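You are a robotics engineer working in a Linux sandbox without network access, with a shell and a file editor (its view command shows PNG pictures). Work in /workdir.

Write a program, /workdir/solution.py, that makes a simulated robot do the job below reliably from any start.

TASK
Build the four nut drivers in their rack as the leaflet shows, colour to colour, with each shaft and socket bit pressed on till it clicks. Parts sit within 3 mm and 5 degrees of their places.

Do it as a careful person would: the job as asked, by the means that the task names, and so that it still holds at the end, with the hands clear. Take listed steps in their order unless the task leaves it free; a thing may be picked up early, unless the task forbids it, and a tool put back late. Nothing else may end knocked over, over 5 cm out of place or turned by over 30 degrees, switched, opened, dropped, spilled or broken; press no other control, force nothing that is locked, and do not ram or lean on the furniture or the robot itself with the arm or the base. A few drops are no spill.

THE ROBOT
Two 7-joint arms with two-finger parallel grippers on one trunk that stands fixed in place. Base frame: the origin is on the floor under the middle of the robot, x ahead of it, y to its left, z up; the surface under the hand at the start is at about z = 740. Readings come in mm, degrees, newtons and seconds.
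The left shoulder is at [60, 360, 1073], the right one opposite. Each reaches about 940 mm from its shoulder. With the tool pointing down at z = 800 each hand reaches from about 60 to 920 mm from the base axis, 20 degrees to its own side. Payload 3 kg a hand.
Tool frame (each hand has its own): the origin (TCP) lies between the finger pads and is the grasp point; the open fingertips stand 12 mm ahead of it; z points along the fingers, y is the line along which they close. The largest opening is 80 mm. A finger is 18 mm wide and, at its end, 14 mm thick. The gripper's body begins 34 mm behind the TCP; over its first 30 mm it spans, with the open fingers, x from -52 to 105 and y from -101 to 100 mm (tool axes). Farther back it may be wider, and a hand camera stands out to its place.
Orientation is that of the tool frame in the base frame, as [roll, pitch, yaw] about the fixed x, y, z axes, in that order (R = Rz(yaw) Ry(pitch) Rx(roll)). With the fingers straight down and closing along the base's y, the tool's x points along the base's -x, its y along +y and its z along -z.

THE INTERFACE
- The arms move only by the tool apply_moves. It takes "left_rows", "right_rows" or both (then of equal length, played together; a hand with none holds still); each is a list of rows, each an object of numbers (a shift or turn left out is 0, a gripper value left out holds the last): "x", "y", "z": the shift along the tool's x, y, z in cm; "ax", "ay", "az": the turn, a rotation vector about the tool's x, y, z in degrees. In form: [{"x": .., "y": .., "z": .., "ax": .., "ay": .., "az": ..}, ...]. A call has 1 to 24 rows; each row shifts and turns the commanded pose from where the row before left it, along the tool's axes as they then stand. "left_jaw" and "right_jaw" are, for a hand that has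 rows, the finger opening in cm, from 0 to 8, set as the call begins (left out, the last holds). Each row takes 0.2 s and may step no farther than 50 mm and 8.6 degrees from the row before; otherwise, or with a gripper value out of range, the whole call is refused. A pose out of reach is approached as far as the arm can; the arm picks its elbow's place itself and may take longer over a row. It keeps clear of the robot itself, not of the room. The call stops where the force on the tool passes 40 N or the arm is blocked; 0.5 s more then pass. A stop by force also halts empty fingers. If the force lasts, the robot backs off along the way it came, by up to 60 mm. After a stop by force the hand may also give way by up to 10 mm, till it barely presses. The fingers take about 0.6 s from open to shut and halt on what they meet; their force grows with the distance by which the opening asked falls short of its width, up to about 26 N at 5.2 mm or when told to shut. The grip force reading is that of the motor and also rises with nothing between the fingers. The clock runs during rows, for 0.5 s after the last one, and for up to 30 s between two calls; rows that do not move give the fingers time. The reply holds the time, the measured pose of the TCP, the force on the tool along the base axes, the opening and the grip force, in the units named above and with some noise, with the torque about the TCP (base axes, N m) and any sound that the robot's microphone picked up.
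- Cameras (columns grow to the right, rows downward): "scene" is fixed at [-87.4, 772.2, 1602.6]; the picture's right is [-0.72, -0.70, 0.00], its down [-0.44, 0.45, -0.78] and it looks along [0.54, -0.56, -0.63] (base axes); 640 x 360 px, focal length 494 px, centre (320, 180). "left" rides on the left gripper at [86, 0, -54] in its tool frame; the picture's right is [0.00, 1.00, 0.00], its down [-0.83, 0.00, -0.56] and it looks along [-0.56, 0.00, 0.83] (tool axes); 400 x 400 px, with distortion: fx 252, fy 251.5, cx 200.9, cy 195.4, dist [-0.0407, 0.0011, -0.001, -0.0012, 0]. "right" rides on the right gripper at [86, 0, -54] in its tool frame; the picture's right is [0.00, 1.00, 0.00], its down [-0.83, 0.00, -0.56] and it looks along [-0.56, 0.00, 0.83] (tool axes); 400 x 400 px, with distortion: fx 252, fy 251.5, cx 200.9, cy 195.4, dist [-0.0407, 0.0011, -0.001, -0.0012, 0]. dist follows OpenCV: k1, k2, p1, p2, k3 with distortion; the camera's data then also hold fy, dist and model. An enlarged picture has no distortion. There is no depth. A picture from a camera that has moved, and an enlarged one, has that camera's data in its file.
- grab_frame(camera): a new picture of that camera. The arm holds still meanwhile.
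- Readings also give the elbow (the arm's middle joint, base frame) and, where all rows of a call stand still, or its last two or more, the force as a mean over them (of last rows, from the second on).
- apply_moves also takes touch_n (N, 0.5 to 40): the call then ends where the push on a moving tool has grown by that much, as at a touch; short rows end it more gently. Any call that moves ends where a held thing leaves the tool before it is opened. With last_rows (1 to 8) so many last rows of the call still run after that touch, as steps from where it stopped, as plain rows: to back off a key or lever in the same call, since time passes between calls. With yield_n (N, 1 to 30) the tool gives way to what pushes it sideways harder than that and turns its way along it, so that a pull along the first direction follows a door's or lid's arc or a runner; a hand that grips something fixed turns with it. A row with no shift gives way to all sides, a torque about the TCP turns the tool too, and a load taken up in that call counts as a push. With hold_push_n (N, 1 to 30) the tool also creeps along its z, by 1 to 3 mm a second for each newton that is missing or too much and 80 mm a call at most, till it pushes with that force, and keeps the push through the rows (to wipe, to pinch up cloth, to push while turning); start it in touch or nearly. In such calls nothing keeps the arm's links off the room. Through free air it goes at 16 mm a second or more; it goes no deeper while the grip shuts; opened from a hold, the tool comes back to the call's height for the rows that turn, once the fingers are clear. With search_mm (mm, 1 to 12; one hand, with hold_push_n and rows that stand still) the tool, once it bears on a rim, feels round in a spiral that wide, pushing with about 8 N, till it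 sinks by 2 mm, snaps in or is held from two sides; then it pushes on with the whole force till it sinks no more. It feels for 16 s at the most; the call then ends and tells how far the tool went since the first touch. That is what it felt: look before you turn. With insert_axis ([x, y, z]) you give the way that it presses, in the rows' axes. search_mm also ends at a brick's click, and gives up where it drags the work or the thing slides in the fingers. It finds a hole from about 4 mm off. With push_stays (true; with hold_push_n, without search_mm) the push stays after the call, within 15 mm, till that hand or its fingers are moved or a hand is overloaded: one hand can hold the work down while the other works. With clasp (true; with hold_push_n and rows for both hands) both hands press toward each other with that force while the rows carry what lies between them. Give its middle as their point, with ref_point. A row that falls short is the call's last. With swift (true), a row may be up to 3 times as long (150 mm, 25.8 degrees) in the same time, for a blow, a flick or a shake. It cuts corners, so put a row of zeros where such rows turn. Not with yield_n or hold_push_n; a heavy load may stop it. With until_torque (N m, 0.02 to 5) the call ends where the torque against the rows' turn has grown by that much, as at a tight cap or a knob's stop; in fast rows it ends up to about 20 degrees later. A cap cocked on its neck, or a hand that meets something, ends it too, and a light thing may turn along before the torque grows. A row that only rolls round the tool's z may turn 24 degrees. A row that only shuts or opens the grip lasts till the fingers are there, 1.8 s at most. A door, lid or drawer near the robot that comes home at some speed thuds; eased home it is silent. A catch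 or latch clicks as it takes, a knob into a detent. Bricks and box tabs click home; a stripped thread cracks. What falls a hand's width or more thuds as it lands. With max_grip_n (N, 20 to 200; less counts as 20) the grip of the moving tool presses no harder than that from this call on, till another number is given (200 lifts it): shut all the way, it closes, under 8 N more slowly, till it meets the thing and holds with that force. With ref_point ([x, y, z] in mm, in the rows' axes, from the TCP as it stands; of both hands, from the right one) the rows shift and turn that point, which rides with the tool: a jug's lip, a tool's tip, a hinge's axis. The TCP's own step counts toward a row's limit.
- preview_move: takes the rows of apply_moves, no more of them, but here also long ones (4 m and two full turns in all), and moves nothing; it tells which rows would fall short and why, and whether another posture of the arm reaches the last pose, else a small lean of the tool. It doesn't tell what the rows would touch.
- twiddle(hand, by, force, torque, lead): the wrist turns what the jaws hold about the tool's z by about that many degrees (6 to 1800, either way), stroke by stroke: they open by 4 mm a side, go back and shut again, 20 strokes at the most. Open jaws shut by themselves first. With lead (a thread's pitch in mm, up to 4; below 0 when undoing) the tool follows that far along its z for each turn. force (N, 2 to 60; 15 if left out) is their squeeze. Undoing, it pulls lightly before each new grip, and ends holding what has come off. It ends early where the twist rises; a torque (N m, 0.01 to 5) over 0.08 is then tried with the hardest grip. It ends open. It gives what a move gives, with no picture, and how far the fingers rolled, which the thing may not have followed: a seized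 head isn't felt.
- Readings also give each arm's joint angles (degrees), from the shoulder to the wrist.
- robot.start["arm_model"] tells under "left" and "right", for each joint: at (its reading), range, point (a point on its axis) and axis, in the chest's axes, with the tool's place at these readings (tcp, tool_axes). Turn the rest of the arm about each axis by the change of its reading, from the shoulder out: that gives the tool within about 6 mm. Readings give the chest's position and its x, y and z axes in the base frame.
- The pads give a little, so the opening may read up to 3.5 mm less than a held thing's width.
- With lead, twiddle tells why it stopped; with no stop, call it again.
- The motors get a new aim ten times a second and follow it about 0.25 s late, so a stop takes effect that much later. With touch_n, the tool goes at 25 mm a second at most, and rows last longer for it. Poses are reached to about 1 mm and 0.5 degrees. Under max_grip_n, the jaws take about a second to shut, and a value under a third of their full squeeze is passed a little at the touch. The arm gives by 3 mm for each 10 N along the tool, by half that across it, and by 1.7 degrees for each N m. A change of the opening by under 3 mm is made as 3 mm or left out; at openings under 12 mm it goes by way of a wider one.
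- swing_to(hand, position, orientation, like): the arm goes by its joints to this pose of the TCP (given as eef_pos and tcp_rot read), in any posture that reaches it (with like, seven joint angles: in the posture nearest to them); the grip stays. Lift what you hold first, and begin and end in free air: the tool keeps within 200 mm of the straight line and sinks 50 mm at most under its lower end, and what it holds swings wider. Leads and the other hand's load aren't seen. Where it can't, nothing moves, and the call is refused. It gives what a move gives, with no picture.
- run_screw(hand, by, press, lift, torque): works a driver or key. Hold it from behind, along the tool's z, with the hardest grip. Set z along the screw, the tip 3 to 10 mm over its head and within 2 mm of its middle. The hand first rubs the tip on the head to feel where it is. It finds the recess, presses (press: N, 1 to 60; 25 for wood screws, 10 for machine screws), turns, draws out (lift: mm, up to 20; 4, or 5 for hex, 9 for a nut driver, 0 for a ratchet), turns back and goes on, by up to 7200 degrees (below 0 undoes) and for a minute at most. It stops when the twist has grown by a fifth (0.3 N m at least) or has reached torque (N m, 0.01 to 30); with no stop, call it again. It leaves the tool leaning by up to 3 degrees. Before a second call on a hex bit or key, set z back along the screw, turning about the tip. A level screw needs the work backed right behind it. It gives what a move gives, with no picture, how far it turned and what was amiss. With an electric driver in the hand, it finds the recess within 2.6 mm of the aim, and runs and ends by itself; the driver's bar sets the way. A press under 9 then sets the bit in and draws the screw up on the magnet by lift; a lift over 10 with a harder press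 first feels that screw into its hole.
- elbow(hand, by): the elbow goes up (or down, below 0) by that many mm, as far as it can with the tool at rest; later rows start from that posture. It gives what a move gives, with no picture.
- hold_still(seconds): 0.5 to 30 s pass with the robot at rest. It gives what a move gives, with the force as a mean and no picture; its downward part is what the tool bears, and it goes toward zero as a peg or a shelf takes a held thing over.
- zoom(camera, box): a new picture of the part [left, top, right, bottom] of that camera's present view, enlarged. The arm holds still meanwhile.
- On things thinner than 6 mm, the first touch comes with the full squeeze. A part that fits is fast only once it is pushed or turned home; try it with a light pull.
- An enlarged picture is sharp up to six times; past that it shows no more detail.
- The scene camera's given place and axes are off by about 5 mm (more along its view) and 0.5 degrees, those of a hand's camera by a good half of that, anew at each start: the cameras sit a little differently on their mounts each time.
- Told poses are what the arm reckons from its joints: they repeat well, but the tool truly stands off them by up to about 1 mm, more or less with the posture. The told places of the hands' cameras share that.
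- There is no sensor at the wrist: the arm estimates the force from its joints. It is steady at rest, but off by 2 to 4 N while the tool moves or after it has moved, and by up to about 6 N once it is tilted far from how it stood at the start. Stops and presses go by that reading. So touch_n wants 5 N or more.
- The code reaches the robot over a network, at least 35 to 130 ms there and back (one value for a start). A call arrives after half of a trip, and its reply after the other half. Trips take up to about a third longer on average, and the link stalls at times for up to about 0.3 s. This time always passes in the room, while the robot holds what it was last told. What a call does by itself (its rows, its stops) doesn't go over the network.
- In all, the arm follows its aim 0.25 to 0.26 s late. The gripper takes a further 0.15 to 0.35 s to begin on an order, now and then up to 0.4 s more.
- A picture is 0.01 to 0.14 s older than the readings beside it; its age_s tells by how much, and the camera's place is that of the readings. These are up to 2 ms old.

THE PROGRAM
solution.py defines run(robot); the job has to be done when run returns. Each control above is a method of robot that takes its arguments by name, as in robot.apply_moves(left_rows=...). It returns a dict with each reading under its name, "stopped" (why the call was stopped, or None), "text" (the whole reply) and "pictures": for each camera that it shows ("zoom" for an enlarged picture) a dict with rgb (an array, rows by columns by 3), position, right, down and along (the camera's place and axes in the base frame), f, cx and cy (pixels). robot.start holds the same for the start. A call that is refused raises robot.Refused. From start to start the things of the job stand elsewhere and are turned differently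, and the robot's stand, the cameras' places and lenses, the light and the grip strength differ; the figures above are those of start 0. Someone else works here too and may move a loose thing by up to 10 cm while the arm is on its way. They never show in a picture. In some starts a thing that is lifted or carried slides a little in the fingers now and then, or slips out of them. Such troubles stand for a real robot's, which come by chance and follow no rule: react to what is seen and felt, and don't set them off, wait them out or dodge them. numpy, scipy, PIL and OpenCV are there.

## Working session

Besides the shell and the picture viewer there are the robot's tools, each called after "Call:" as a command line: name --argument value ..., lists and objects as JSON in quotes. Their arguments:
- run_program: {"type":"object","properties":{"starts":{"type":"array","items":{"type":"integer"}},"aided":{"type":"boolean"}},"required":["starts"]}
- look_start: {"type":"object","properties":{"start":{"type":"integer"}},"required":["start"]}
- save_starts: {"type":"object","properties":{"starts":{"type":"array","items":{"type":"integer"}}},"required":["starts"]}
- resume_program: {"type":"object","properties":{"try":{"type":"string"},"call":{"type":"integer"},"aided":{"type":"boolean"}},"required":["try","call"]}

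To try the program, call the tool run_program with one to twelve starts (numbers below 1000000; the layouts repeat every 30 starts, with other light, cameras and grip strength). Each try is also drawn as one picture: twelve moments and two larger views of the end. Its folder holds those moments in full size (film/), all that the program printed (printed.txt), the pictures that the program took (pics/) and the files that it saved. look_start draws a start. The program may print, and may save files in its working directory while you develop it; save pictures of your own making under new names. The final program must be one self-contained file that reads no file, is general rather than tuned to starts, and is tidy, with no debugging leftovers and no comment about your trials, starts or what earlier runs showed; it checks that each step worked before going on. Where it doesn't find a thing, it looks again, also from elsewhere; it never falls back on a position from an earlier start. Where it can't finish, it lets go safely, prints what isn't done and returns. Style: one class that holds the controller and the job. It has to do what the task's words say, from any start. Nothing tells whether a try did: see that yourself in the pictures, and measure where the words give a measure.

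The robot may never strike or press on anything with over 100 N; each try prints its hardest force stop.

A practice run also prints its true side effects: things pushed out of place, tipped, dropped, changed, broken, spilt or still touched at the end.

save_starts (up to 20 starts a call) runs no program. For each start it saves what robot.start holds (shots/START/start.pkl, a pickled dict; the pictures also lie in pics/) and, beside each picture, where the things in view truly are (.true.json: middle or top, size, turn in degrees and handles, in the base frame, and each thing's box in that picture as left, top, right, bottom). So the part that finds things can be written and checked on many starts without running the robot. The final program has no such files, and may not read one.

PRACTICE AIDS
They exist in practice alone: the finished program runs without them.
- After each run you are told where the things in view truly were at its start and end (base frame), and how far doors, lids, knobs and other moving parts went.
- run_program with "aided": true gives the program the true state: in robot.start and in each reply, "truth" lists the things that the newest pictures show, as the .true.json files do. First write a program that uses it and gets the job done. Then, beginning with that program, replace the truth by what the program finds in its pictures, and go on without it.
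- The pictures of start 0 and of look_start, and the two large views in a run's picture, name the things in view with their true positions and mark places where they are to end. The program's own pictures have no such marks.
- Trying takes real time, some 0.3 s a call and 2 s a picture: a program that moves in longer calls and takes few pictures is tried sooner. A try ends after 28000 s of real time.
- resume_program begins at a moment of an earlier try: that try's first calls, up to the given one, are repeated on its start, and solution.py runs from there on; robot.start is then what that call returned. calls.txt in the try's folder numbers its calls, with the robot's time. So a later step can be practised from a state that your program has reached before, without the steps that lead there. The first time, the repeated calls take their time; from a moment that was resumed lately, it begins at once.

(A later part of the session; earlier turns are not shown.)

Call:
run_program --starts '[82,83,85,86,87,89,77,78,76,80,60,70]' --aided true

```text
start 82: the program ran to its end; ended at 1750 s after 1178 calls; force stops 0; side effects: none; picture: runs/029_start82/film.png
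truly, at the start (base frame, mm): red driver handle middle [580.0, -395.0, 762.0], turned -90.0 degrees; yellow driver handle middle [580.0, 90.0, 762.0], turned -90.0 degrees; green driver handle middle [580.0, -330.0, 762.0], turned -90.0 degrees; blue driver handle middle [580.0, 155.0, 762.0], turned -90.0 degrees; red driver shaft middle [470.0, 40.0, 800.0], turned -90.0 degrees; red socket bit middle [503.0, -410.0, 755.0], turned -70.0 degrees; yellow driver shaft middle [470.0, -60.0, 800.0], turned -90.0 degrees; yellow socket bit middle [398.0, -123.0, 747.0], turned 65.0 degrees; green driver shaft middle [470.0, 90.0, 800.0], turned -90.0 degrees; green socket bit middle [447.0, -361.0, 757.0], turned -113.0 degrees; blue driver shaft middle [470.0, -10.0, 800.0], turned -90.0 degrees; blue socket bit middle [419.0, -206.0, 754.0], turned 180.0 degrees; driver board middle [550.0, -120.0, 762.0], turned -90.0 degrees; driver rack middle [595.0, -120.0, 772.0], turned -90.0 degrees
truly, at the end (base frame, mm): blue driver handle middle [598.0, -214.0, 808.0], turned -113.0 degrees; red driver shaft middle [184.0, -24.0, 52.0], turned 29.0 degrees; red socket bit middle [504.0, -410.0, 755.0], turned 12.0 degrees; blue driver shaft middle [598.0, -214.0, 870.0], turned -141.0 degrees; blue socket bit middle [598.0, -214.0, 923.0], turned -133.0 degrees
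Not in place: the red shaft, the red bit.
drops 7 t 1750.2 cpu 122.322240573

start 83: the program ran to its end; ended at 2175 s after 1513 calls; force stops 0; side effects: none; picture: runs/029_start83/film.png
truly, at the start (base frame, mm): red driver handle middle [480.0, -345.0, 762.0], turned -90.0 degrees; yellow driver handle middle [480.0, 140.0, 762.0], turned -90.0 degrees; green driver handle middle [480.0, -280.0, 762.0], turned -90.0 degrees; blue driver handle middle [480.0, 205.0, 762.0], turned -90.0 degrees; red driver shaft middle [370.0, 90.0, 800.0], turned -90.0 degrees; red socket bit middle [347.0, -375.0, 755.0], turned -23.0 degrees; yellow driver shaft middle [370.0, -10.0, 800.0], turned -90.0 degrees; yellow socket bit middle [504.0, -394.0, 752.0], turned -78.0 degrees; green driver shaft middle [370.0, 140.0, 800.0], turned -90.0 degrees; green socket bit middle [445.0, -406.0, 748.0], turned -62.0 degrees; blue driver shaft middle [370.0, 40.0, 800.0], turned -90.0 degrees; blue socket bit middle [290.0, -70.0, 749.0], turned -136.0 degrees; driver rack middle [495.0, -70.0, 772.0], turned -90.0 degrees; driver board middle [450.0, -70.0, 762.0], turned -90.0 degrees; yellow t-shirt middle [723.0, -520.0, 772.0], its own corners (two of the hem, then the upper outer ends) [[644.0, -525.0, 741.0], [716.0, -516.0, 741.0], [772.0, -619.0, 741.0], [669.0, -444.0, 741.0]], the middle of its top edge [807.0, -543.0, 745.0], 20% lying open; nut driver leaflet middle [765.0, -80.0, 873.0], turned -99.0 degrees
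truly, at the end (base frame, mm): red driver handle middle [496.0, 26.0, 808.0], turned 44.0 degrees; yellow driver handle middle [495.0, -38.0, 808.0], turned -120.0 degrees; green driver handle middle [496.0, -102.0, 808.0], turned 160.0 degrees; blue driver handle middle [496.0, -166.0, 808.0], turned 24.0 degrees; red driver shaft middle [496.0, 26.0, 870.0], turned 88.0 degrees; red socket bit middle [496.0, 26.0, 923.0], turned 171.0 degrees; yellow driver shaft middle [495.0, -38.0, 870.0], turned -105.0 degrees; green driver shaft middle [496.0, -102.0, 870.0], turned 109.0 degrees; green socket bit middle [496.0, -102.0, 923.0], turned 17.0 degrees; blue driver shaft middle [496.0, -166.0, 870.0], turned -57.0 degrees; blue socket bit middle [496.0, -166.0, 924.0], turned -147.0 degrees; new gear middle [590.0, -800.0, 767.0], turned -90.0 degrees; yellow t-shirt middle [723.0, -520.0, 772.0], its own corners (two of the hem, then the upper outer ends) [[644.0, -525.0, 741.0], [716.0, -516.0, 741.0], [772.0, -619.0, 741.0], [669.0, -444.0, 741.0]], the middle of its top edge [807.0, -543.0, 745.0], 20% lying open
Not in place: the yellow bit.
drops 5 t 2175.1 cpu 156.958654808

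start 85: the program ran to its end; ended at 1300 s after 900 calls; force stops 0; side effects: none; picture: runs/029_start85/film.png
truly, at the start (base frame, mm): red driver handle middle [530.0, -295.0, 762.0], turned -90.0 degrees; yellow driver handle middle [530.0, 190.0, 762.0], turned -90.0 degrees; green driver handle middle [530.0, -230.0, 762.0], turned -90.0 degrees; blue driver handle middle [530.0, 255.0, 762.0], turned -90.0 degrees; red driver shaft middle [420.0, 140.0, 800.0], turned -90.0 degrees; red socket bit middle [514.0, 141.0, 755.0], turned -164.0 degrees; yellow socket bit middle [327.0, -232.0, 747.0], turned -145.0 degrees; green driver shaft middle [420.0, 190.0, 800.0], turned -90.0 degrees; green socket bit middle [437.0, -185.0, 757.0], turned -47.0 degrees; blue driver shaft middle [420.0, 90.0, 800.0], turned -90.0 degrees; blue socket bit middle [367.0, 107.0, 749.0], turned 165.0 degrees; driver rack middle [545.0, -20.0, 772.0], turned -90.0 degrees; driver board middle [500.0, -20.0, 762.0], turned -90.0 degrees; nut driver leaflet middle [820.0, 8.0, 873.0], turned -87.0 degrees; yellow t-shirt middle [773.0, -471.0, 772.0], its own corners (two of the hem, then the upper outer ends) [[694.0, -475.0, 741.0], [766.0, -467.0, 741.0], [822.0, -569.0, 741.0], [718.0, -394.0, 741.0]], the middle of its top edge [857.0, -493.0, 745.0], 20% lying open
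truly, at the end (base frame, mm): red driver handle middle [538.0, 76.0, 808.0], turned -29.0 degrees; yellow driver handle middle [539.0, 11.0, 808.0], turned -114.0 degrees; green driver handle middle [540.0, -52.0, 808.0], turned 152.0 degrees; blue driver handle middle [542.0, -116.0, 808.0], turned -114.0 degrees; red driver shaft middle [538.0, 76.0, 870.0], turned 75.0 degrees; red socket bit middle [538.0, 76.0, 923.0], turned -14.0 degrees; yellow driver shaft middle [539.0, 11.0, 870.0], turned -67.0 degrees; yellow socket bit middle [539.0, 11.0, 923.0], turned -59.0 degrees; green driver shaft middle [540.0, -52.0, 870.0], turned 106.0 degrees; green socket bit middle [540.0, -52.0, 923.0], turned -157.0 degrees; blue driver shaft middle [542.0, -116.0, 870.0], turned -124.0 degrees; blue socket bit middle [542.0, -116.0, 923.0], turned 154.0 degrees; new gear middle [640.0, -750.0, 767.0], turned -90.0 degrees
All four nut drivers are built in their rack.
drops 3 t 1300.1 cpu 131.188651983

start 86: the program ran to its end; ended at 2304 s after 1402 calls; force stops 0; side effects: none; picture: runs/029_start86/film.png
truly, at the start (base frame, mm): red driver handle middle [580.0, -245.0, 762.0], turned -90.0 degrees; yellow driver handle middle [580.0, 240.0, 762.0], turned -90.0 degrees; green driver handle middle [580.0, -180.0, 762.0], turned -90.0 degrees; blue driver handle middle [580.0, 305.0, 762.0], turned -90.0 degrees; red driver shaft middle [470.0, 190.0, 800.0], turned -90.0 degrees; red socket bit middle [396.0, -77.0, 746.0], turned -19.0 degrees; yellow driver shaft middle [470.0, 90.0, 800.0], turned -90.0 degrees; yellow socket bit middle [412.0, 84.0, 747.0], turned -67.0 degrees; green driver shaft middle [470.0, 240.0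, 800.0], turned -90.0 degrees; green socket bit middle [411.0, 157.0, 752.0], turned -179.0 degrees; blue driver shaft middle [470.0, 140.0, 800.0], turned -90.0 degrees; blue socket bit middle [498.0, -295.0, 749.0], turned 2.0 degrees; driver rack middle [595.0, 30.0, 772.0], turned -90.0 degrees; nut driver leaflet middle [801.0, 65.0, 873.0], turned -89.0 degrees; driver board middle [550.0, 30.0, 762.0], turned -90.0 degrees; yellow t-shirt middle [823.0, -420.0, 772.0], its own corners (two of the hem, then the upper outer ends) [[744.0, -425.0, 741.0], [816.0, -416.0, 741.0], [872.0, -519.0, 741.0], [768.0, -343.0, 741.0]], the middle of its top edge [907.0, -443.0, 745.0], 20% lying open
truly, at the end (base frame, mm): red driver handle middle [595.0, 126.0, 808.0], turned 56.0 degrees; yellow driver handle middle [596.0, 63.0, 808.0], turned -116.0 degrees; green driver handle middle [595.0, -1.0, 808.0], turned 38.0 degrees; blue driver handle middle [594.0, -66.0, 808.0], turned 86.0 degrees; red driver shaft middle [595.0, 126.0, 870.0], turned -65.0 degrees; red socket bit middle [595.0, 126.0, 923.0], turned -57.0 degrees; yellow driver shaft middle [596.0, 63.0, 870.0], turned -63.0 degrees; yellow socket bit middle [596.0, 63.0, 923.0], turned -143.0 degrees; green driver shaft middle [595.0, -1.0, 870.0], turned 148.0 degrees; green socket bit middle [682.0, 59.0, 748.0], turned 10.0 degrees; blue driver shaft middle [594.0, -66.0, 870.0], turned -133.0 degrees; blue socket bit middle [595.0, -66.0, 924.0], turned 146.0 degrees; new gear middle [690.0, -700.0, 767.0], turned -90.0 degrees
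Not in place: the green bit.
drops 6 t 2303.5 cpu 275.999259427

start 87: the program ran to its end; ended at 2462 s after 1634 calls; force stops 0; side effects: none; picture: runs/029_start87/film.png
truly, at the start (base frame, mm): red driver handle middle [580.0, -295.0, 762.0], turned -90.0 degrees; yellow driver handle middle [580.0, 190.0, 762.0], turned -90.0 degrees; green driver handle middle [580.0, -230.0, 762.0], turned -90.0 degrees; blue driver handle middle [580.0, 255.0, 762.0], turned -90.0 degrees; red driver shaft middle [470.0, 140.0, 800.0], turned -90.0 degrees; red socket bit middle [455.0, -379.0, 746.0], turned -121.0 degrees; yellow driver shaft middle [470.0, 40.0, 800.0], turned -90.0 degrees; yellow socket bit middle [604.0, -379.0, 747.0], turned 106.0 degrees; green driver shaft middle [470.0, 190.0, 800.0], turned -90.0 degrees; green socket bit middle [683.0, -56.0, 748.0], turned 5.0 degrees; blue driver shaft middle [470.0, 90.0, 800.0], turned -90.0 degrees; blue socket bit middle [519.0, 59.0, 758.0], turned 101.0 degrees; driver rack middle [595.0, -20.0, 772.0], turned -90.0 degrees; driver board middle [550.0, -20.0, 762.0], turned -90.0 degrees; yellow t-shirt middle [823.0, -470.0, 772.0], its own corners (two of the hem, then the upper outer ends) [[744.0, -475.0, 741.0], [816.0, -466.0, 741.0], [872.0, -569.0, 741.0], [769.0, -393.0, 741.0]], the middle of its top edge [907.0, -493.0, 745.0], 20% lying open; nut driver leaflet middle [858.0, -17.0, 873.0], turned -97.0 degrees
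truly, at the end (base frame, mm): yellow driver handle middle [595.0, 11.0, 808.0], turned -105.0 degrees; blue driver handle middle [595.0, -116.0, 808.0], turned -117.0 degrees; red driver shaft middle [595.0, 75.0, 870.0], turned -58.0 degrees; yellow driver shaft middle [595.0, 11.0, 870.0], turned -33.0 degrees; yellow socket bit middle [595.0, 11.0, 923.0], turned -23.0 degrees; green driver shaft middle [595.0, -52.0, 870.0], turned -73.0 degrees; blue driver shaft middle [595.0, -116.0, 870.0], turned -129.0 degrees; blue socket bit middle [595.0, -116.0, 923.0], turned -122.0 degrees
Not in place: the green bit.
drops 3 t 2462.3 cpu 140.204179124

start 89: the program ran to its end; ended at 2111 s after 1269 calls; force stops 0; side effects: nd handle3 on the floor; picture: runs/029_start89/film.png
truly, at the start (base frame, mm): red driver handle middle [530.0, -295.0, 762.0], turned -90.0 degrees; yellow driver handle middle [530.0, 190.0, 762.0], turned -90.0 degrees; green driver handle middle [530.0, -230.0, 762.0], turned -90.0 degrees; blue driver handle middle [530.0, 255.0, 762.0], turned -90.0 degrees; red driver shaft middle [420.0, 140.0, 800.0], turned -90.0 degrees; yellow driver shaft middle [420.0, 40.0, 800.0], turned -90.0 degrees; yellow socket bit middle [369.0, 42.0, 747.0], turned 178.0 degrees; green driver shaft middle [420.0, 190.0, 800.0], turned -90.0 degrees; green socket bit middle [393.0, 151.0, 757.0], turned 2.0 degrees; blue driver shaft middle [420.0, 90.0, 800.0], turned -90.0 degrees; blue socket bit middle [673.0, -226.0, 749.0], turned 160.0 degrees; driver rack middle [545.0, -20.0, 772.0], turned -90.0 degrees; driver board middle [500.0, -20.0, 762.0], turned -90.0 degrees; nut driver leaflet middle [817.0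, 5.0, 873.0], turned -104.0 degrees
truly, at the end (base frame, mm): red driver handle middle [546.0, 79.0, 808.0], turned -30.0 degrees; yellow driver handle middle [546.0, 14.0, 808.0], turned 57.0 degrees; green driver handle middle [546.0, -51.0, 808.0], turned -23.0 degrees; red driver shaft middle [546.0, 79.0, 870.0], turned -3.0 degrees; red socket bit middle [546.0, 79.0, 923.0], turned -9.0 degrees; yellow driver shaft middle [546.0, 14.0, 870.0], turned -63.0 degrees; yellow socket bit middle [546.0, 14.0, 923.0], turned 33.0 degrees; green driver shaft middle [546.0, -51.0, 870.0], turned 84.0 degrees; green socket bit middle [546.0, -51.0, 923.0], turned -88.0 degrees; blue driver shaft middle [420.0, 90.0, 800.0], turned -91.0 degrees; blue socket bit middle [673.0, -226.0, 749.0], turned 160.0 degrees; new gear middle [640.0, -750.0, 767.0], turned -90.0 degrees
Not in place: the blue handle, the blue shaft, the blue bit.
drops 7 t 2111.3 cpu 223.658884769

start 77: the program ran to its end; ended at 1566 s after 1051 calls; force stops 0; side effects: nd handle3 on the floor; picture: runs/029_start77/film.png
truly, at the start (base frame, mm): red driver handle middle [630.0, -345.0, 762.0], turned -90.0 degrees; yellow driver handle middle [630.0, 140.0, 762.0], turned -90.0 degrees; green driver handle middle [630.0, -280.0, 762.0], turned -90.0 degrees; blue driver handle middle [630.0, 205.0, 762.0], turned -90.0 degrees; red driver shaft middle [520.0, 90.0, 800.0], turned -90.0 degrees; red socket bit middle [501.0, -238.0, 755.0], turned -120.0 degrees; yellow driver shaft middle [520.0, -10.0, 800.0], turned -90.0 degrees; yellow socket bit middle [578.0, -113.0, 756.0], turned -7.0 degrees; green driver shaft middle [520.0, 140.0, 800.0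], turned -90.0 degrees; green socket bit middle [572.0, -158.0, 757.0], turned -82.0 degrees; blue driver shaft middle [520.0, 40.0, 800.0], turned -90.0 degrees; blue socket bit middle [731.0, -10.0, 754.0], turned 3.0 degrees; driver board middle [600.0, -70.0, 762.0], turned -90.0 degrees; driver rack middle [645.0, -70.0, 772.0], turned -90.0 degrees; nut driver leaflet middle [870.0, -70.0, 873.0], turned -93.0 degrees
truly, at the end (base frame, mm): red driver handle middle [646.0, 26.0, 808.0], turned 97.0 degrees; yellow driver handle middle [645.0, -38.0, 808.0], turned 165.0 degrees; green driver handle middle [646.0, -102.0, 808.0], turned 31.0 degrees; red driver shaft middle [646.0, 26.0, 870.0], turned -63.0 degrees; red socket bit middle [646.0, 26.0, 923.0], turned 126.0 degrees; yellow driver shaft middle [645.0, -38.0, 870.0], turned -164.0 degrees; yellow socket bit middle [645.0, -38.0, 923.0], turned -164.0 degrees; green driver shaft middle [646.0, -102.0, 870.0], turned 34.0 degrees; green socket bit middle [646.0, -102.0, 923.0], turned 42.0 degrees; blue driver shaft middle [520.0, 40.0, 800.0], turned -90.0 degrees; blue socket bit middle [505.0, -58.0, 761.0], turned -131.0 degrees
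Not in place: the blue handle, the blue shaft, the blue bit.
drops 6 t 1565.9 cpu 199.583845091

start 78: the program ran to its end; ended at 1152 s after 788 calls; force stops 0; side effects: none; picture: runs/029_start78/film.png
truly, at the start (base frame, mm): red driver handle middle [530.0, -295.0, 762.0], turned -90.0 degrees; yellow driver handle middle [530.0, 190.0, 762.0], turned -90.0 degrees; green driver handle middle [530.0, -230.0, 762.0], turned -90.0 degrees; blue driver handle middle [530.0, 255.0, 762.0], turned -90.0 degrees; red driver shaft middle [420.0, 140.0, 800.0], turned -90.0 degrees; red socket bit middle [654.0, -393.0, 746.0], turned 123.0 degrees; yellow driver shaft middle [420.0, 40.0, 800.0], turned -90.0 degrees; yellow socket bit middle [526.0, -356.0, 747.0], turned -20.0 degrees; green driver shaft middle [420.0, 190.0, 800.0], turned -90.0 degrees; green socket bit middle [461.0, -77.0, 757.0], turned -63.0 degrees; blue driver shaft middle [420.0, 90.0, 800.0], turned -90.0 degrees; blue socket bit middle [430.0, -320.0, 758.0], turned 23.0 degrees; nut driver leaflet middle [765.0, 17.0, 873.0], turned -82.0 degrees; yellow t-shirt middle [773.0, -471.0, 772.0], its own corners (two of the hem, then the upper outer ends) [[694.0, -475.0, 741.0], [766.0, -467.0, 741.0], [822.0, -569.0, 741.0], [718.0, -394.0, 741.0]], the middle of its top edge [857.0, -493.0, 745.0], 20% lying open; driver rack middle [545.0, -20.0, 772.0], turned -90.0 degrees; driver board middle [500.0, -20.0, 762.0], turned -90.0 degrees
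truly, at the end (base frame, mm): red driver handle middle [546.0, 76.0, 808.0], turned -27.0 degrees; yellow driver handle middle [545.0, 11.0, 808.0], turned 98.0 degrees; green driver handle middle [545.0, -53.0, 808.0], turned -27.0 degrees; blue driver handle middle [545.0, -116.0, 808.0], turned 103.0 degrees; red driver shaft middle [546.0, 76.0, 870.0], turned 79.0 degrees; red socket bit middle [546.0, 76.0, 923.0], turned 86.0 degrees; yellow driver shaft middle [545.0, 11.0, 870.0], turned -16.0 degrees; yellow socket bit middle [545.0, 11.0, 923.0], turned -98.0 degrees; green driver shaft middle [545.0, -53.0, 870.0], turned 82.0 degrees; green socket bit middle [545.0, -53.0, 923.0], turned -13.0 degrees; blue driver shaft middle [545.0, -116.0, 870.0], turned -152.0 degrees; blue socket bit middle [545.0, -116.0, 923.0], turned -59.0 degrees; new gear middle [640.0, -750.0, 767.0], turned -90.0 degrees
All four nut drivers are built in their rack.
drops 5 t 1152.2 cpu 91.981851556

start 76: the program ran to its end; ended at 1884 s after 1281 calls; force stops 0; side effects: none; picture: runs/029_start76/film.png
truly, at the start (base frame, mm): red driver handle middle [630.0, -195.0, 762.0], turned -90.0 degrees; yellow driver handle middle [630.0, 290.0, 762.0], turned -90.0 degrees; green driver handle middle [630.0, -130.0, 762.0], turned -90.0 degrees; blue driver handle middle [630.0, 355.0, 762.0], turned -90.0 degrees; red driver shaft middle [520.0, 240.0, 800.0], turned -90.0 degrees; red socket bit middle [757.0, 128.0, 746.0], turned -173.0 degrees; yellow driver shaft middle [520.0, 140.0, 800.0], turned -90.0 degrees; yellow socket bit middle [556.0, -142.0, 756.0], turned 36.0 degrees; green driver shaft middle [520.0, 290.0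, 800.0], turned -90.0 degrees; green socket bit middle [446.0, 303.0, 748.0], turned 56.0 degrees; blue driver shaft middle [520.0, 190.0, 800.0], turned -90.0 degrees; blue socket bit middle [455.0, -190.0, 749.0], turned 104.0 degrees; driver rack middle [645.0, 80.0, 772.0], turned -90.0 degrees; driver board middle [600.0, 80.0, 762.0], turned -90.0 degrees
truly, at the end (base frame, mm): red driver handle middle [639.0, 194.0, 808.0], turned -153.0 degrees; yellow driver handle middle [638.0, 129.0, 808.0], turned -165.0 degrees; green driver handle middle [637.0, 66.0, 808.0], turned -39.0 degrees; blue driver handle middle [636.0, 3.0, 808.0], turned -120.0 degrees; red driver shaft middle [639.0, 194.0, 870.0], turned 1.0 degrees; red socket bit middle [639.0, 194.0, 923.0], turned -82.0 degrees; yellow driver shaft middle [638.0, 129.0, 870.0], turned -149.0 degrees; yellow socket bit middle [638.0, 129.0, 923.0], turned -52.0 degrees; green driver shaft middle [637.0, 66.0, 870.0], turned -87.0 degrees; green socket bit middle [637.0, 66.0, 923.0], turned 86.0 degrees; blue driver shaft middle [636.0, 3.0, 870.0], turned -129.0 degrees; blue socket bit middle [636.0, 3.0, 923.0], turned 147.0 degrees
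All four nut drivers are built in their rack.
drops 7 t 1884.4 cpu 178.417304649

start 80: the program ran to its end; ended at 1471 s after 1019 calls; force stops 0; side effects: nd handle3 on the floor; picture: runs/029_start80/film.png
truly, at the start (base frame, mm): red driver handle middle [530.0, -395.0, 762.0], turned -90.0 degrees; yellow driver handle middle [530.0, 90.0, 762.0], turned -90.0 degrees; green driver handle middle [530.0, -330.0, 762.0], turned -90.0 degrees; blue driver handle middle [530.0, 155.0, 762.0], turned -90.0 degrees; red driver shaft middle [420.0, 40.0, 800.0], turned -90.0 degrees; red socket bit middle [551.0, -486.0, 746.0], turned -172.0 degrees; yellow driver shaft middle [420.0, -60.0, 800.0], turned -90.0 degrees; yellow socket bit middle [389.0, -14.0, 756.0], turned 76.0 degrees; green driver shaft middle [420.0, 90.0, 800.0], turned -90.0 degrees; green socket bit middle [343.0, 20.0, 748.0], turned 81.0 degrees; blue driver shaft middle [420.0, -10.0, 800.0], turned -90.0 degrees; blue socket bit middle [366.0, -277.0, 749.0], turned 175.0 degrees; nut driver leaflet middle [770.0, -26.0, 873.0], turned -85.0 degrees; driver rack middle [545.0, -120.0, 772.0], turned -90.0 degrees; driver board middle [500.0, -120.0, 762.0], turned -90.0 degrees; yellow t-shirt middle [773.0, -570.0, 772.0], its own corners (two of the hem, then the upper outer ends) [[694.0, -575.0, 741.0], [766.0, -566.0, 741.0], [822.0, -669.0, 741.0], [719.0, -494.0, 741.0]], the middle of its top edge [857.0, -593.0, 745.0], 20% lying open
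truly, at the end (base frame, mm): blue driver handle middle [286.0, 471.0, 13.0], turned -81.0 degrees; red driver shaft middle [546.0, -24.0, 870.0], turned 2.0 degrees; red socket bit middle [546.0, -24.0, 923.0], turned 104.0 degrees; blue driver shaft middle [420.0, -10.0, 800.0], turned -90.0 degrees; blue socket bit middle [366.0, -277.0, 749.0], turned 175.0 degrees
Not in place: the blue handle, the blue shaft, the blue bit.
drops 7 t 1471.4 cpu 141.276308909

start 60: the program ran to its end; ended at 1146 s after 781 calls; force stops 0; side effects: none; picture: runs/029_start60/film.png
truly, at the start (base frame, mm): red driver handle middle [630.0, -245.0, 762.0], turned -90.0 degrees; yellow driver handle middle [630.0, 240.0, 762.0], turned -90.0 degrees; green driver handle middle [630.0, -180.0, 762.0], turned -90.0 degrees; blue driver handle middle [630.0, 305.0, 762.0], turned -90.0 degrees; red driver shaft middle [520.0, 190.0, 800.0], turned -90.0 degrees; red socket bit middle [504.0, -227.0, 755.0], turned 94.0 degrees; yellow driver shaft middle [520.0, 90.0, 800.0], turned -90.0 degrees; yellow socket bit middle [592.0, -312.0, 747.0], turned 107.0 degrees; green driver shaft middle [520.0, 240.0, 800.0], turned -90.0 degrees; green socket bit middle [695.0, -311.0, 748.0], turned 158.0 degrees; blue driver shaft middle [520.0, 140.0, 800.0], turned -90.0 degrees; blue socket bit middle [505.0, 42.0, 758.0], turned -104.0 degrees; driver rack middle [645.0, 30.0, 772.0], turned -90.0 degrees; driver board middle [600.0, 30.0, 762.0], turned -90.0 degrees; nut driver leaflet middle [902.0, 92.0, 873.0], turned -93.0 degrees
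truly, at the end (base frame, mm): red driver handle middle [644.0, 126.0, 808.0], turned -138.0 degrees; yellow driver handle middle [645.0, 62.0, 808.0], turned 61.0 degrees; green driver handle middle [645.0, -2.0, 808.0], turned 150.0 degrees; blue driver handle middle [645.0, -65.0, 808.0], turned 60.0 degrees; red driver shaft middle [644.0, 126.0, 870.0], turned -70.0 degrees; red socket bit middle [645.0, 126.0, 923.0], turned -154.0 degrees; yellow driver shaft middle [645.0, 62.0, 870.0], turned -126.0 degrees; yellow socket bit middle [645.0, 62.0, 923.0], turned 148.0 degrees; green driver shaft middle [645.0, -2.0, 870.0], turned -75.0 degrees; green socket bit middle [645.0, -2.0, 923.0], turned 11.0 degrees; blue driver shaft middle [645.0, -65.0, 870.0], turned -135.0 degrees; blue socket bit middle [645.0, -65.0, 923.0], turned 131.0 degrees
All four nut drivers are built in their rack.
drops 7 t 1145.9 cpu 81.281077537

start 70: the program ran to its end; ended at 3277 s after 2325 calls; force stops 0; side effects: none; picture: runs/029_start70/film.png
truly, at the start (base frame, mm): red driver handle middle [580.0, -295.0, 762.0], turned -90.0 degrees; yellow driver handle middle [580.0, 190.0, 762.0], turned -90.0 degrees; green driver handle middle [580.0, -230.0, 762.0], turned -90.0 degrees; blue driver handle middle [580.0, 255.0, 762.0], turned -90.0 degrees; red driver shaft middle [470.0, 140.0, 800.0], turned -90.0 degrees; red socket bit middle [419.0, -34.0, 751.0], turned 179.0 degrees; yellow driver shaft middle [470.0, 40.0, 800.0], turned -90.0 degrees; yellow socket bit middle [659.0, -160.0, 756.0], turned 14.0 degrees; green driver shaft middle [470.0, 190.0, 800.0], turned -90.0 degrees; green socket bit middle [489.0,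 -219.0, 757.0], turned 88.0 degrees; blue driver shaft middle [470.0, 90.0, 800.0], turned -90.0 degrees; blue socket bit middle [468.0, -252.0, 758.0], turned 32.0 degrees; driver rack middle [595.0, -20.0, 772.0], turned -90.0 degrees; nut driver leaflet middle [842.0, 76.0, 873.0], turned -79.0 degrees; driver board middle [550.0, -20.0, 762.0], turned -90.0 degrees; yellow t-shirt middle [823.0, -470.0, 772.0], its own corners (two of the hem, then the upper outer ends) [[744.0, -475.0, 741.0], [816.0, -466.0, 741.0], [872.0, -569.0, 741.0], [769.0, -393.0, 741.0]], the middle of its top edge [907.0, -493.0, 745.0], 20% lying open
truly, at the end (base frame, mm): red driver handle middle [595.0, 76.0, 808.0], turned 152.0 degrees; yellow driver handle middle [595.0, 11.0, 808.0], turned -49.0 degrees; green driver handle middle [596.0, -52.0, 808.0], turned 149.0 degrees; blue driver handle middle [596.0, -117.0, 808.0], turned 78.0 degrees; red driver shaft middle [595.0, 76.0, 870.0], turned -75.0 degrees; red socket bit middle [565.0, -39.0, 766.0], turned 114.0 degrees; yellow driver shaft middle [595.0, 11.0, 870.0], turned -63.0 degrees; green driver shaft middle [596.0, -52.0, 870.0], turned 55.0 degrees; green socket bit middle [590.0, -79.0, 807.0], turned 17.0 degrees; blue driver shaft middle [596.0, -117.0, 870.0], turned -86.0 degrees; blue socket bit middle [596.0, -117.0, 923.0], turned 9.0 degrees
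Not in place: the green bit, the red bit.
drops 7 t 3277.3 cpu 244.685245636
```

```bash
cd /workdir; python sm.py 29 | cut -c1-1500
```

```text
== 029_start60 All four nut drivers are built in their rack.
drops 7 t 1145.9 cpu 81.281077537
#152 rh DROP; #154 rh build it slipped out of the fingers; #268 ys DROP; #270 ys build it slipped out of the fingers; #412 yb DROP; #414 yb build it slipped out of the fingers; #484 gb DROP; #486 gb build it slipped out of the fingers; #509 gb put down; #597 rb DROP; #599 rb build it slipped out of the fingers; #621 rb DROP; #623 rb build it slipped out of the fingers; #640 rb DROP; #642 rb build it slipped out of the fingers; #659 rb put down
== 029_start70 Not in place: the green bit, the red bit.
drops 7 t 3277.3 cpu 244.685245636
#55 yh build it slipped out of the fingers; #91 yh DROP; #93 yh build it slipped out of the fingers; #172 yh DROP; #174 yh build it slipped out of the fingers; #195 yh DROP; #197 yh build it slipped out of the fingers; #434 gs DROP; #436 gs build it slipped out of the fingers; #447 gs build no hand gets at it+++; #499 gs put down; #519 gs DROP; #521 gs build it slipped out of the fingers; #545 gs put down; #754 gb DROP; #756 gb build it slipped out of the fingers; #782 gb build no hand gets at it+++++; #937 rb DROP; #939 rb build it slipped out of the fingers; #958 rb put down; #997 rb build it slipped out of the fingers; #1005 rb build no hand gets at it++++; #1048 bb build it is not where it was; #1107 bb build no hand gets at it+++++; #1246 bb move_aside no hand gets at it+++++++; #1397 bb build no hand gets at it+++++++++++++++++++; #1761 bb move_aside no hand gets at it+++++++; #1924 bb build no hand gets at it+++++++++++++++++++
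== 029_start76 All four nut drivers are built in their rack.
drops 7 t 1884.4 cpu 178.417304649
#69 rb DROP; #71 rb move_aside it slipped out of the fingers; #91 rb put down; #112 yh DROP; #114 yh build it slipped out of the fingers; #121 yh shove++; #244 yh build it does not go in; #250 yh put down; #299 yh DROP; #301 yh build it slipped out of the fingers; #367 yh build it does not go in; #373 yh put down; #384 gh build it is not where it was; #451 gh build its place does not look as it should; #475 rh build it is not where it was; #536 bh build it is not where it was; #623 ys build it is not where it was; #707 ys DROP; #709 ys build it slipped out of the fingers; #729 ys DROP; #731 ys build it slipped out of the fingers+; #812 gs build it is not where it was; #863 rs build it is not where it was; #912 bs build it is not where it was; #955 yb build it is not where it was; #972 yb DROP; #974 yb build it slipped out of the fingers; #1084 rb build it is not where it was; #1128 rb DROP; #1130 rb build it slipped out of the fingers; #1180 bb touched+; #1183 bb build the fingers met something; #1205 bb put down
== 029_start77 Not in place: the blue handle, the blue shaft, the blue bit.
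drops 6 t 1565.9 cpu 199.583845091
#57 bb move_aside it slipped out of the fingers; #76 yh DROP; #78 yh build it slipped out of the fingers; #100 yh put down; #119 yh DROP; #121 yh build it slipped out of the fingers; #142 yh DROP; #144 yh build it slipped out of the fingers; #163 yh DROP; #165 yh build it slipped out of the fingers; #173 yh build no hand gets at it++; #233 yh search it is nowhere to be seen; #322 gh search it is nowhere to be seen+; #370 rh build it slipped out of the fingers+; #446 rh build no hand gets at it++; #598 rb DROP; #600 rb build it slipped out of the fingers+; #645 rb DROP; #647 rb build it slipped out of the fingers; #657 rb build no hand gets at it++++++; #797 yh put down; #902 yb put down; #972 rb put down
== 029_start78 All four nut drivers are built in their rack.
drops 5 t 1152.2 cpu 91.981851556
#197 bh DROP; #199 bh build it slipped out of the fingers; #355 bs DROP; #357 bs build it slipped out of the fingers; #380 bs put down; #450 yb put down; #465 yb DROP; #467 yb build it slipped out of the fingers; #533 gb build it slipped out of the fingers; #551 gb DROP; #553 gb build it slipped out of the fingers; #626 rb put down; #688 bb DROP; #690 bb build it slipped out of the fingers; #700 bb build it is not where it was
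== 029_start80 Not in place: the blue handle, the blue shaft, the blue bit.
drops 7 t 1471.4 cpu 141.276308909
#70 yh DROP; #72 yh build it slipped out of the fingers; #134 gh build it slipped out of the fingers; #153 gh DROP; #155 gh build it slipped out of the fingers; #191 gh DROP; #193 gh build it slipped out of the fingers; #293 bh build it slipped out of the fingers; #316 bh DROP; #318 bh build it slipped out of the fingers; #350 bh search it is nowhere to be seen; #376 bh swing refused: [60.2 45.3 17.0 84.9 -15.3 52.0 -52.9]+++; #383 bh swing refused: [59.0 44.0 16.5 86.0 -15.2 52.1 -52.4]+; #387 bh swing refused: [60.2 45.3 17.0 84.9 -15.3 52.0 -52.9]; #393 bh swing refused: [58.5 40.2 18.9 94.4 -16.4 48.0 -50.6]+++; #400 bh swing refused: [57.2 39.0 18.3 95.4 -16.2 48.2 -50.1]+; #404 bh swing refused: [58.5 40.2 18.9 94.4 -16.4 48.0 -50.6]; #431 bh identify there is no place to look from; #451 bh search it is nowhere to be seen+; #526 gs DROP; #528 gs build it slipped out of the fingers; #552 gs put down; #637 yb DROP; #639 yb build it slipped out of the fingers; #653 yb build it is not where it was; #679 yb put down; #769 gb put down; #788 gb DROP; #790 gb build it slipped out of the fingers; #815 gb put down; #832 gb build it slipped out of the fingers; #853 gb put down; #903 rb put down
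== 029_start82 Not in place: the red shaft, the red bit.
drops 7 t 1750.2 cpu 122.322240573
#81 yh DROP; #83 yh build it slipped out of the fingers; #103 yh DROP; #105 yh build it slipped out of the fingers; #127 yh DROP; #129 yh build it slipped out of the fingers; #164 yh DROP; #166 yh build it slipped out of the fingers; #193 yh touched+; #196 yh build the fingers met something; #202 yh touched+; #205 yh build the fingers met something; #212 yh touched+; #215 yh build the fingers met something; #244 gh DROP; #246 gh build it slipped out of the fingers; #265 rh DROP; #267 rh build it slipped out of the fingers; #374 yh build it is not where it was; #393 yh touched+; #396 yh build the fingers met something; #414 yh touched+; #417 yh build the fingers met something; #463 gs build its place does not look as it should; #482 gs put down; #488 gs build it is not where it was; #511 rs DROP; #513 rs build it slipped out of the fingers; #553 rs search it is nowhere to be seen++; #759 yh put down; #830 gh build it is not where it was; #855 gh put down; #944 gs build it is not where it was; #970 gs put down; #1040 yb put down
== 029_start83 Not in place: the yellow bit.
drops 5 t 2175.1 cpu 156.958654808
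#158 rh DROP; #160 rh build it slipped out of the fingers; #249 bh DROP; #251 bh build it slipped out of the fingers; #479 yb put down; #501 yb DROP; #503 yb build it slipped out of the fingers; #539 yb DROP; #541 yb build it slipped out of the fingers; #559 yb DROP; #561 yb build it slipped out of the fingers; #579 yb identify there is no place to look from; #580 yb swing refused: [85.5 -9.2 30.6 157.1 21.6 29.9 -107.4]+; #583 yb swing refused: [102.0 -10.7 39.9 160.1 26.9 27.8 -124.4]++; #588 yb swing refused: [103.5 -10.9 40.8 160.4 27.4 27.6 -125.9]+; #592 yb swing refused: [102.0 -10.7 39.9 160.1 26.9 27.8 -124.4]; #593 yb <lambda> the left hand was stopped: the arm fell short; #594 yb swing refused: [60.6 3.8 18.6 134.4 14.9 40.2 -154.0]; #595 yb swing refused: [81.6 -3.6 30.3 147.4 21.4 34.0 -140.0]; #596 yb swing refused: [92.0 -7.3 36.2 153.9 24.6 30.8 -133.0]; #597 yb swing refused: [97.3 -9.2 39.1 157.2 26.2 29.3 -129.5]; #598 yb swing refused: [99.9 -10.1 40.6 158.8 27.0 28.5 -127.7]; #599 yb swing refused: [101.2 -10.6 41.3 159.6 27.4 28.1 -126.9]; #600 yb <lambda> the left hand was stopped: the arm fell short; #606 yb swing refused: [97.0 -31.7 40.4 167.5 30.7 41.9 -160.8]+; #609 yb swing refused: [86.8 -25.9 34.4 161.6 27.4 42.3 -157.6]; #610 yb swing refused: [82.4 -23.5 31.9 159.1 26.0 42.5 -156.2]; #611 yb swing refused: [79.5 -21.8 30.2 157.4 25.1 42.6 -155.3]+; #615 yb swing refused: [82.4 -23.5 31.9 159.1 26.0 42.5 -156.2]; #616 yb swing refused: [81.0 -2
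== 029_start85 All four nut drivers are built in their rack.
drops 3 t 1300.1 cpu 131.188651983
#281 gs DROP; #283 gs build it slipped out of the fingers; #299 gs touched+; #302 gs build the fingers met something; #320 gs build no hand gets at it++++; #470 gs build it slipped out of the fingers; #554 yb DROP; #556 yb build it slipped out of the fingers; #648 gb put down; #722 rb put down; #788 bb build it is not where it was; #814 bb DROP; #816 bb build it slipped out of the fingers
== 029_start86 Not in place: the green bit.
drops 6 t 2303.5 cpu 275.999259427
#136 gh DROP; #138 gh build it slipped out of the fingers; #216 rh build it slipped out of the fingers; #307 bh DROP; #309 bh build it slipped out of the fingers; #502 yb put down; #523 yb build it slipped out of the fingers++; #611 yb put down; #623 yb build it is not where it was; #645 yb DROP; #647 yb build it slipped out of the fingers; #668 yb put down; #686 yb DROP; #688 yb build it slipped out of the fingers; #707 yb DROP; #709 yb build it slipped out of the fingers; #738 gb swing refused: [-27.8 83.6 34.2 42.3 64.5 138.5 -9.9]+++; #760 gb DROP; #762 gb build it slipped out of the fingers; #773 gb build no hand gets at it+++++; #895 bb put down; #959 yb build it slipped out of the fingers; #1010 yb build no hand gets at it++; #1060 yb move_aside no hand gets at it+++; #1103 yb build no hand gets at it+++++++++; #1231 yb move_aside no hand gets at it+++; #1274 yb build no hand gets at it+++++++++
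== 029_start87 Not in place: the green bit.
drops 3 t 2462.3 cpu 140.204179124
#62 gb put down; #399 yb DROP; #401 yb build it slipped out of the fingers; #491 gb DROP; #493 gb build it slipped out of the fingers; #522 gb build no hand gets at it+++++; #662 rb put down; #729 bb DROP; #731 bb build it slipped out of the fingers; #785 bb build no hand gets at it++; #936 bb move_aside no hand gets at it+++; #1011 bb build no hand gets at it+++++++++; #1270 bb move_aside no hand gets at it+++; #1371 bb build no hand gets at it+++++++++
== 029_start89 Not in place: the blue handle, the blue shaft, the blue bit.
drops 7 t 2111.3 cpu 223.658884769
#60 yh DROP; #62 yh build it slipped out of the fingers; #215 bh build it slipped out of the fingers; #246 bh search it is nowhere to be seen; #300 bh identify there is no place to look from; #304 bh build no hand gets at it; #338 bh search it is nowhere to be seen; #358 bh identify there is no place to look from++++++; #475 bh swing refused: [66.7 42.4 23.3 92.2 -20.5 49.6 -127.]+; #478 bh swing refused: [57.8 38.4 20.4 96.5 -17.9 48.8 -121.]+; #481 bh swing refused: [56.4 37.7 19.9 97.2 -17.5 48.6 -119.9]+; #485 bh swing refused: [57.8 38.4 20.4 96.5 -17.9 48.8 -121.]; #487 bh swing refused: [66.7 42.4 23.3 92.2 -20.5 49.6 -127.]; #488 bh swing refused: [62.2 40.4 21.9 94.4 -19.2 49.2 -124.]; #489 bh swing refused: [60.8 39.7 21.4 95.1 -18.8 49.0 -123.]; #490 bh swing refused: [59.3 39.0 20.9 95.8 -18.4 48.9 -122.]; #492 bh swing refused: [60.8 39.7 21.4 95.1 -18.8 49.0 -123.]; #493 bh identify the left hand was stopped: the arm fell short; #516 bh search it is nowhere to be seen+; #623 rs DROP; #625 rs build it slipped out of the fingers+; #676 rs put down; #693 rs DROP; #695 rs build it slipped out of the fingers; #706 rs shove+;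 #752 rs put down; #791 rs DROP; #793 rs build it slipped out of the fingers+; #817 rs shove; #853 rs put down; #871 rs DROP; #873 rs build it slipped out of the fingers; #890 rs put down; #960 yb put down; #979 yb build it slipped out of the fingers; #1017 yb DROP; #1019 yb build it slipped out of the fingers; #1038 yb DROP; #1040 yb build it sli
```

```bash
cd /workdir; python sm.py 29.89 195 310 'plan:|SETBACK|DROP|found|meeting|grip:|identify:' | cut -c1-240; echo; python sm.py 29.80 270 352 'plan:|SETBACK|DROP|found|meeting|grip:' | cut -c1-240; echo;  python sm.py 29.77 140 260 'plan:|SETBACK|DROP|found|meeting|grip:' | cut -c1-240; echo; python sm.py 29.82 495 520 'plan:|SETBACK|DROP|found|meeting|grip:' | cut -c1-240
```

```text
#200 v48 t315 plan: <blue handle loose [525.8 254.4 761.8] ax [1. 0.0 0.0] m [np.float64(0.9)]> left True 1.4 ([539.8 254.5 764.0] [180. 0.7 -179.7]) 38.0 55.0 [55. -0. 2.] TRUE [530.0, 255.0, 762.0] tilt 90 err [0.8 -0.5 -0.0]
#209 v49 t329 grip: left [539.8 253.6 763.1] [179.8 -0.2 -179.7] F [-0.3 -0.6 0.1] w 24.7
#211 v49 t332 meeting: [([520.9 280.6 884.] [180. 88. 90.])] -6.0
#215 v49 t340 SETBACK: build it slipped out of the fingers
#246 v64 t394 SETBACK: search it is nowhere to be seen
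#277 v79 t457 identify: <blue shaft [355.5 -99.2 851.6] ax [0.0 1. 0.0] m [np.float64(0.5), np.float64(0.0)]> [[b 0.1] [b 0.1] [b 0.1] [s 0.2]] 0.0 TRUE [420.0, 90.0, 800.0] tilt 0 err [-64.4 -188.2 51.6]
#279 v80 t462 identify: <blue handle [415.4 -141.8 845.4] ax [-1. -0. 0.0] m [np.float64(0.0), np.float64(0.0), np.float64(0.1)]> [[h 0.0] [h 0.0] [h 0.0] [h 0.0]] 0.0 TRUE [530.0, 813.0, 13.0] tilt 90 err [-119.5 -954.8 832.5]
#283 v82 t471 identify: <blue handle [574.8 -122.6 752.3] ax [-0.0 -0.0 1.] m [np.float64(0.0), np.float64(0.4)]> [[h 0.0] [h 0.0] [h 0.2] [h 0.2]] 16.7 TRUE [530.0, 813.0, 13.0] tilt 90 err [44.5 -935.7 744.3]
#286 v83 t478 identify: <blue handle [573.7 -115.4 751.3] ax [-0.0 1. 0.0] m [np.float64(0.1), np.float64(0.5), np.float64(0.5)]> [[h 0.2] [h 0.3] [h 0.3] [h 0.4]] -0.5 TRUE [530.0, 813.0, 13.0] tilt 90 err [43.6 -923.4 738.5]
#293 v85 t492 identify: <blue handle [592.7 -40.4 789.9] ax [0. -1. -0.0] m [np.float64(0.3), np.float64(0.2)]> [[h 0.0] [h 0.1] [h 0.1] [h 0.3]] 0.0 TRUE [530.0, 813.0, 13.0] tilt 90 err [62.7 -858.4 776.9]
#296 v86 t500 identify: <blue handle [580.7 -11.8 752.9] ax [-0.0 1. -0.] m [np.float64(0.3), np.float64(0.3), np.float64(0.0)]> [[h 0.0] [h 0.0] [h 0.1] [h 0.2]] -0.5 TRUE [530.0, 813.0, 13.0] tilt 90 err [50.6 -819.8 739.9]
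#300 v88 t510 SETBACK: identify there is no place to look from
#304 v90 t518 identify: <blue handle [553.1 -141.1 747.0] ax [-0.1 0.3 -0.9] m [np.float64(0.7), np.float64(0.6)]> [[h 0.1] [h 0.3] [h 0.4] [h 0.6]] 0.3 TRUE [530.0, 813.0, 13.0] tilt 90 err [22.5 -952.1 729.4]
#304 v90 t518 found: <blue handle [552.7 -140.9 746.6] ax [-0.1 0.3 -0.9] m [np.float64(0.6), np.float64(0.6)]> TRUE [530.0, 813.0, 13.0] tilt 90 err [22.2 -952. 729.0]
#304 v90 t518 SETBACK: build no hand gets at it

#271 v60 t403 grip: [1.1 -1.0 80.2] [-1.0 0. 81.2] [-0. 0. -1.] [0.9 -0.1 -0.0]
#278 v61 t413 plan: <blue handle loose [524.7 155.4 761.8] ax [1. 0.0 0.0] m [np.float64(0.8)]> left True 1.2 ([538.7 155.5 764.1] [180. 1. -179.4]) 38.0 55.0 [55. -0. 2.] TRUE [530.0, 155.0, 762.0] tilt 90 err [-0.2 0.4 -0.0]
#287 v62 t426 grip: left [539.0 154.9 763.8] [-180.0 0.6 -179.0] F [0.4 -0.5 0.6] w 24.8
#289 v62 t428 meeting: [([519.9 179.3 884.] [180. 88. 90.])] -6.0
#293 v62 t436 SETBACK: build it slipped out of the fingers
#302 v66 t452 found: <blue handle [464.4 227.3 753.] ax [0.6 -0.7 0.] m [np.float64(0.3), np.float64(0.5), np.float64(0.7)]> TRUE [466.0, 222.0, 758.0] tilt 83 err [1.6 1.6 -5.]
#302 v66 t452 plan: <blue handle loose [464.4 227.3 753.] ax [0.6 -0.7 0.] m [np.float64(0.8)]> left True 0.2 ([467.0 224.3 755.] [-180. 0. 130.9]) 38.0 45.0 [45. 0. 2.] TRUE [466.0, 222.0, 758.0] tilt 83 err [1.6 1.6 -5.]
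#305 v67 t458 plan: <blue handle loose [468.7 216.9 753.] ax [0.6 -0.7 0.] m [np.float64(0.7)]> left True -2.0 ([478.4 206.8 759.9] [-170. 0.2 129.]) 38.0 55.0 [55. 0. 7.] TRUE [466.0, 222.0, 758.0] tilt 83 err [5.8 -8.9 -4.9]
#311 v68 t465 grip: left [475.6 209.1 760.4] [-169.9 0.7 127.1] F [1.5 -0.1 1.2] w 24.8
#313 v68 t467 meeting: [([519.9 179.3 884.] [180. 88. 90.])] -6.2
#316 v68 t472 DROP: <blue handle held [466.6 219.1 753.0] ax [0.6 -0.8 0.0] m [np.float64(0.7)]> left ([508.4 191.9 867.6] [-133.8 45.2 123.]) TRUE [502.0, 200.0, 854.0] tilt 40 err [-32.3 15.1 -100.9]
#318 v68 t475 SETBACK: build it slipped out of the fingers
#350 v83 t532 SETBACK: search it is nowhere to be seen

#142 v39 t208 DROP: <yellow handle held [517.5 226.8 762.] ax [-0. -1. -0.] m [np.float64(0.8)]> left ([506.1 219.8 865.4] [179.7 -0.3 152.2]) TRUE [503.0, 221.0, 865.0] tilt 87 err [14.5 0.8 -103.]
#144 v39 t210 SETBACK: build it slipped out of the fingers
#151 v42 t218 found: <yellow handle [504.2 219.2 762.] ax [0.8 -0.4 0.] m [np.float64(0.9), np.float64(0.8)]> TRUE [508.0, 217.0, 762.0] tilt 89 err [0.7 -0.0 -0.]
#151 v42 t218 plan: <yellow handle loose [504.2 219.2 762.] ax [0.8 -0.4 0.] m [np.float64(0.8)]> left True -0.1 ([498.9 221.9 764.] [-180. 0. 152.9]) 38.0 35.0 [35. 0. 2.] TRUE [508.0, 217.0, 762.0] tilt 89 err [0.7 -0.0 -0.]
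#158 v43 t229 grip: left [498.7 221.6 763.9] [-179.7 0.0 153.6] F [0.2 1.0 0.0] w 24.5 thudthud, thud, thud, thud
#160 v43 t231 meeting: [([670.7 51.1 909.] [180. 88. 90.])] -5.8
#163 v43 t236 DROP: <yellow handle held [503.7 219.0 761.9] ax [0.9 -0.4 0.] m [np.float64(0.9)]> left ([581.2 139.6 893.3] [-148. 16.9 126.6]) TRUE [587.0, 130.0, 895.0] tilt 73 err [-78.8 86.8 -133.0]
#165 v43 t238 SETBACK: build it slipped out of the fingers
#173 v46 t247 found: <yellow handle [562.4 114.9 762.] ax [0.4 -0.9 0.] m [np.float64(0.8), np.float64(0.7)]> TRUE [564.0, 110.0, 762.0] tilt 90 err [0.4 0.4 -0.]
#173 v46 t247 SETBACK: build no hand gets at it
#183 v49 t264 found: <yellow handle [562.8 114.7 762.] ax [0.4 -0.9 0.] m [np.float64(0.7), np.float64(0.7)]> TRUE [564.0, 110.0, 762.0] tilt 90 err [0.8 0.1 -0.]
#183 v49 t264 SETBACK: build no hand gets at it
#193 v52 t281 found: <yellow handle [562.8 115.0 762.] ax [0.4 -0.9 0.] m [np.float64(0.8), np.float64(0.8)]> TRUE [564.0, 110.0, 762.0] tilt 90 err [0.8 0.4 -0.]
#193 v52 t281 SETBACK: build no hand gets at it
#203 v55 t298 found: <yellow handle [562.6 114.8 762.] ax [0.4 -0.9 0.] m [np.float64(0.7), np.float64(0.8)]> TRUE [564.0, 110.0, 762.0] tilt 90 err [0.6 0.2 -0.]
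#233 v70 t352 SETBACK: search it is nowhere to be seen
#233 v70 t352 plan: <green handle loose [623.9 -277.2 761.8] ax [1. -0. 0.0] m [np.float64(0.8)]> right True -6.3 ([637.9 -277.3 764.0] [180. 0.7 180.]) 38.0 55.0 [55. -0. 2.] TRUE [630.0, -280.0, 762.0] tilt 90 err [-1.0 2.7 -0.0]
#242 v71 t365 grip: right [639.4 -279.5 763.3] [179.7 0.2 179.9] F [0.0 -0.6 1.3] w 24.8 thudthud, thud, thud, thud
#244 v71 t367 meeting: [([619.6 -188.6 909.] [180. 88. -110.])] -4.3
#258 v73 t389 grip: left [621.7 -187.2 933.6] [-177.8 -0.1 160.2] F [-0.5 0.2 1.4] w 25.0 thudthud, thud, thud, thud

#498 v112 t756 found: <green shaft [486.3 -204.4 754.9] ax [0.4 -0.9 0.] m [np.float64(0.9), np.float64(0.9)]> TRUE [488.0, -204.0, 755.0] tilt 90 err [-1.2 -1.3 -0.1]
#498 v112 t756 plan: <red shaft loose [468.0 39.4 799.] ax [0. 0. 1.] m []> left True 2.1 ([468.0 39.4 816.] [180. 0. 120.]) 23.8 64 [0. 0. 64.] TRUE [470.0, 40.0, 800.0] tilt 0 err [-1.9 -0.5 0.]
#507 v113 t773 grip: left [468.8 39.8 816.2] [-180.0 0.1 120.1] F [-0.4 1.6 1.7] w 10.9
#511 v113 t776 DROP: <red shaft held [468.7 39.8 798.9] ax [0. 0. 1.] m [np.float64(0.8)]> left ([476. 36.4 895.7] [180. 0.1 120.9]) TRUE [476.0, 36.0, 880.0] tilt 1 err [-7.2 3.8 -80.0]
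#513 v113 t779 SETBACK: build it slipped out of the fingers
```

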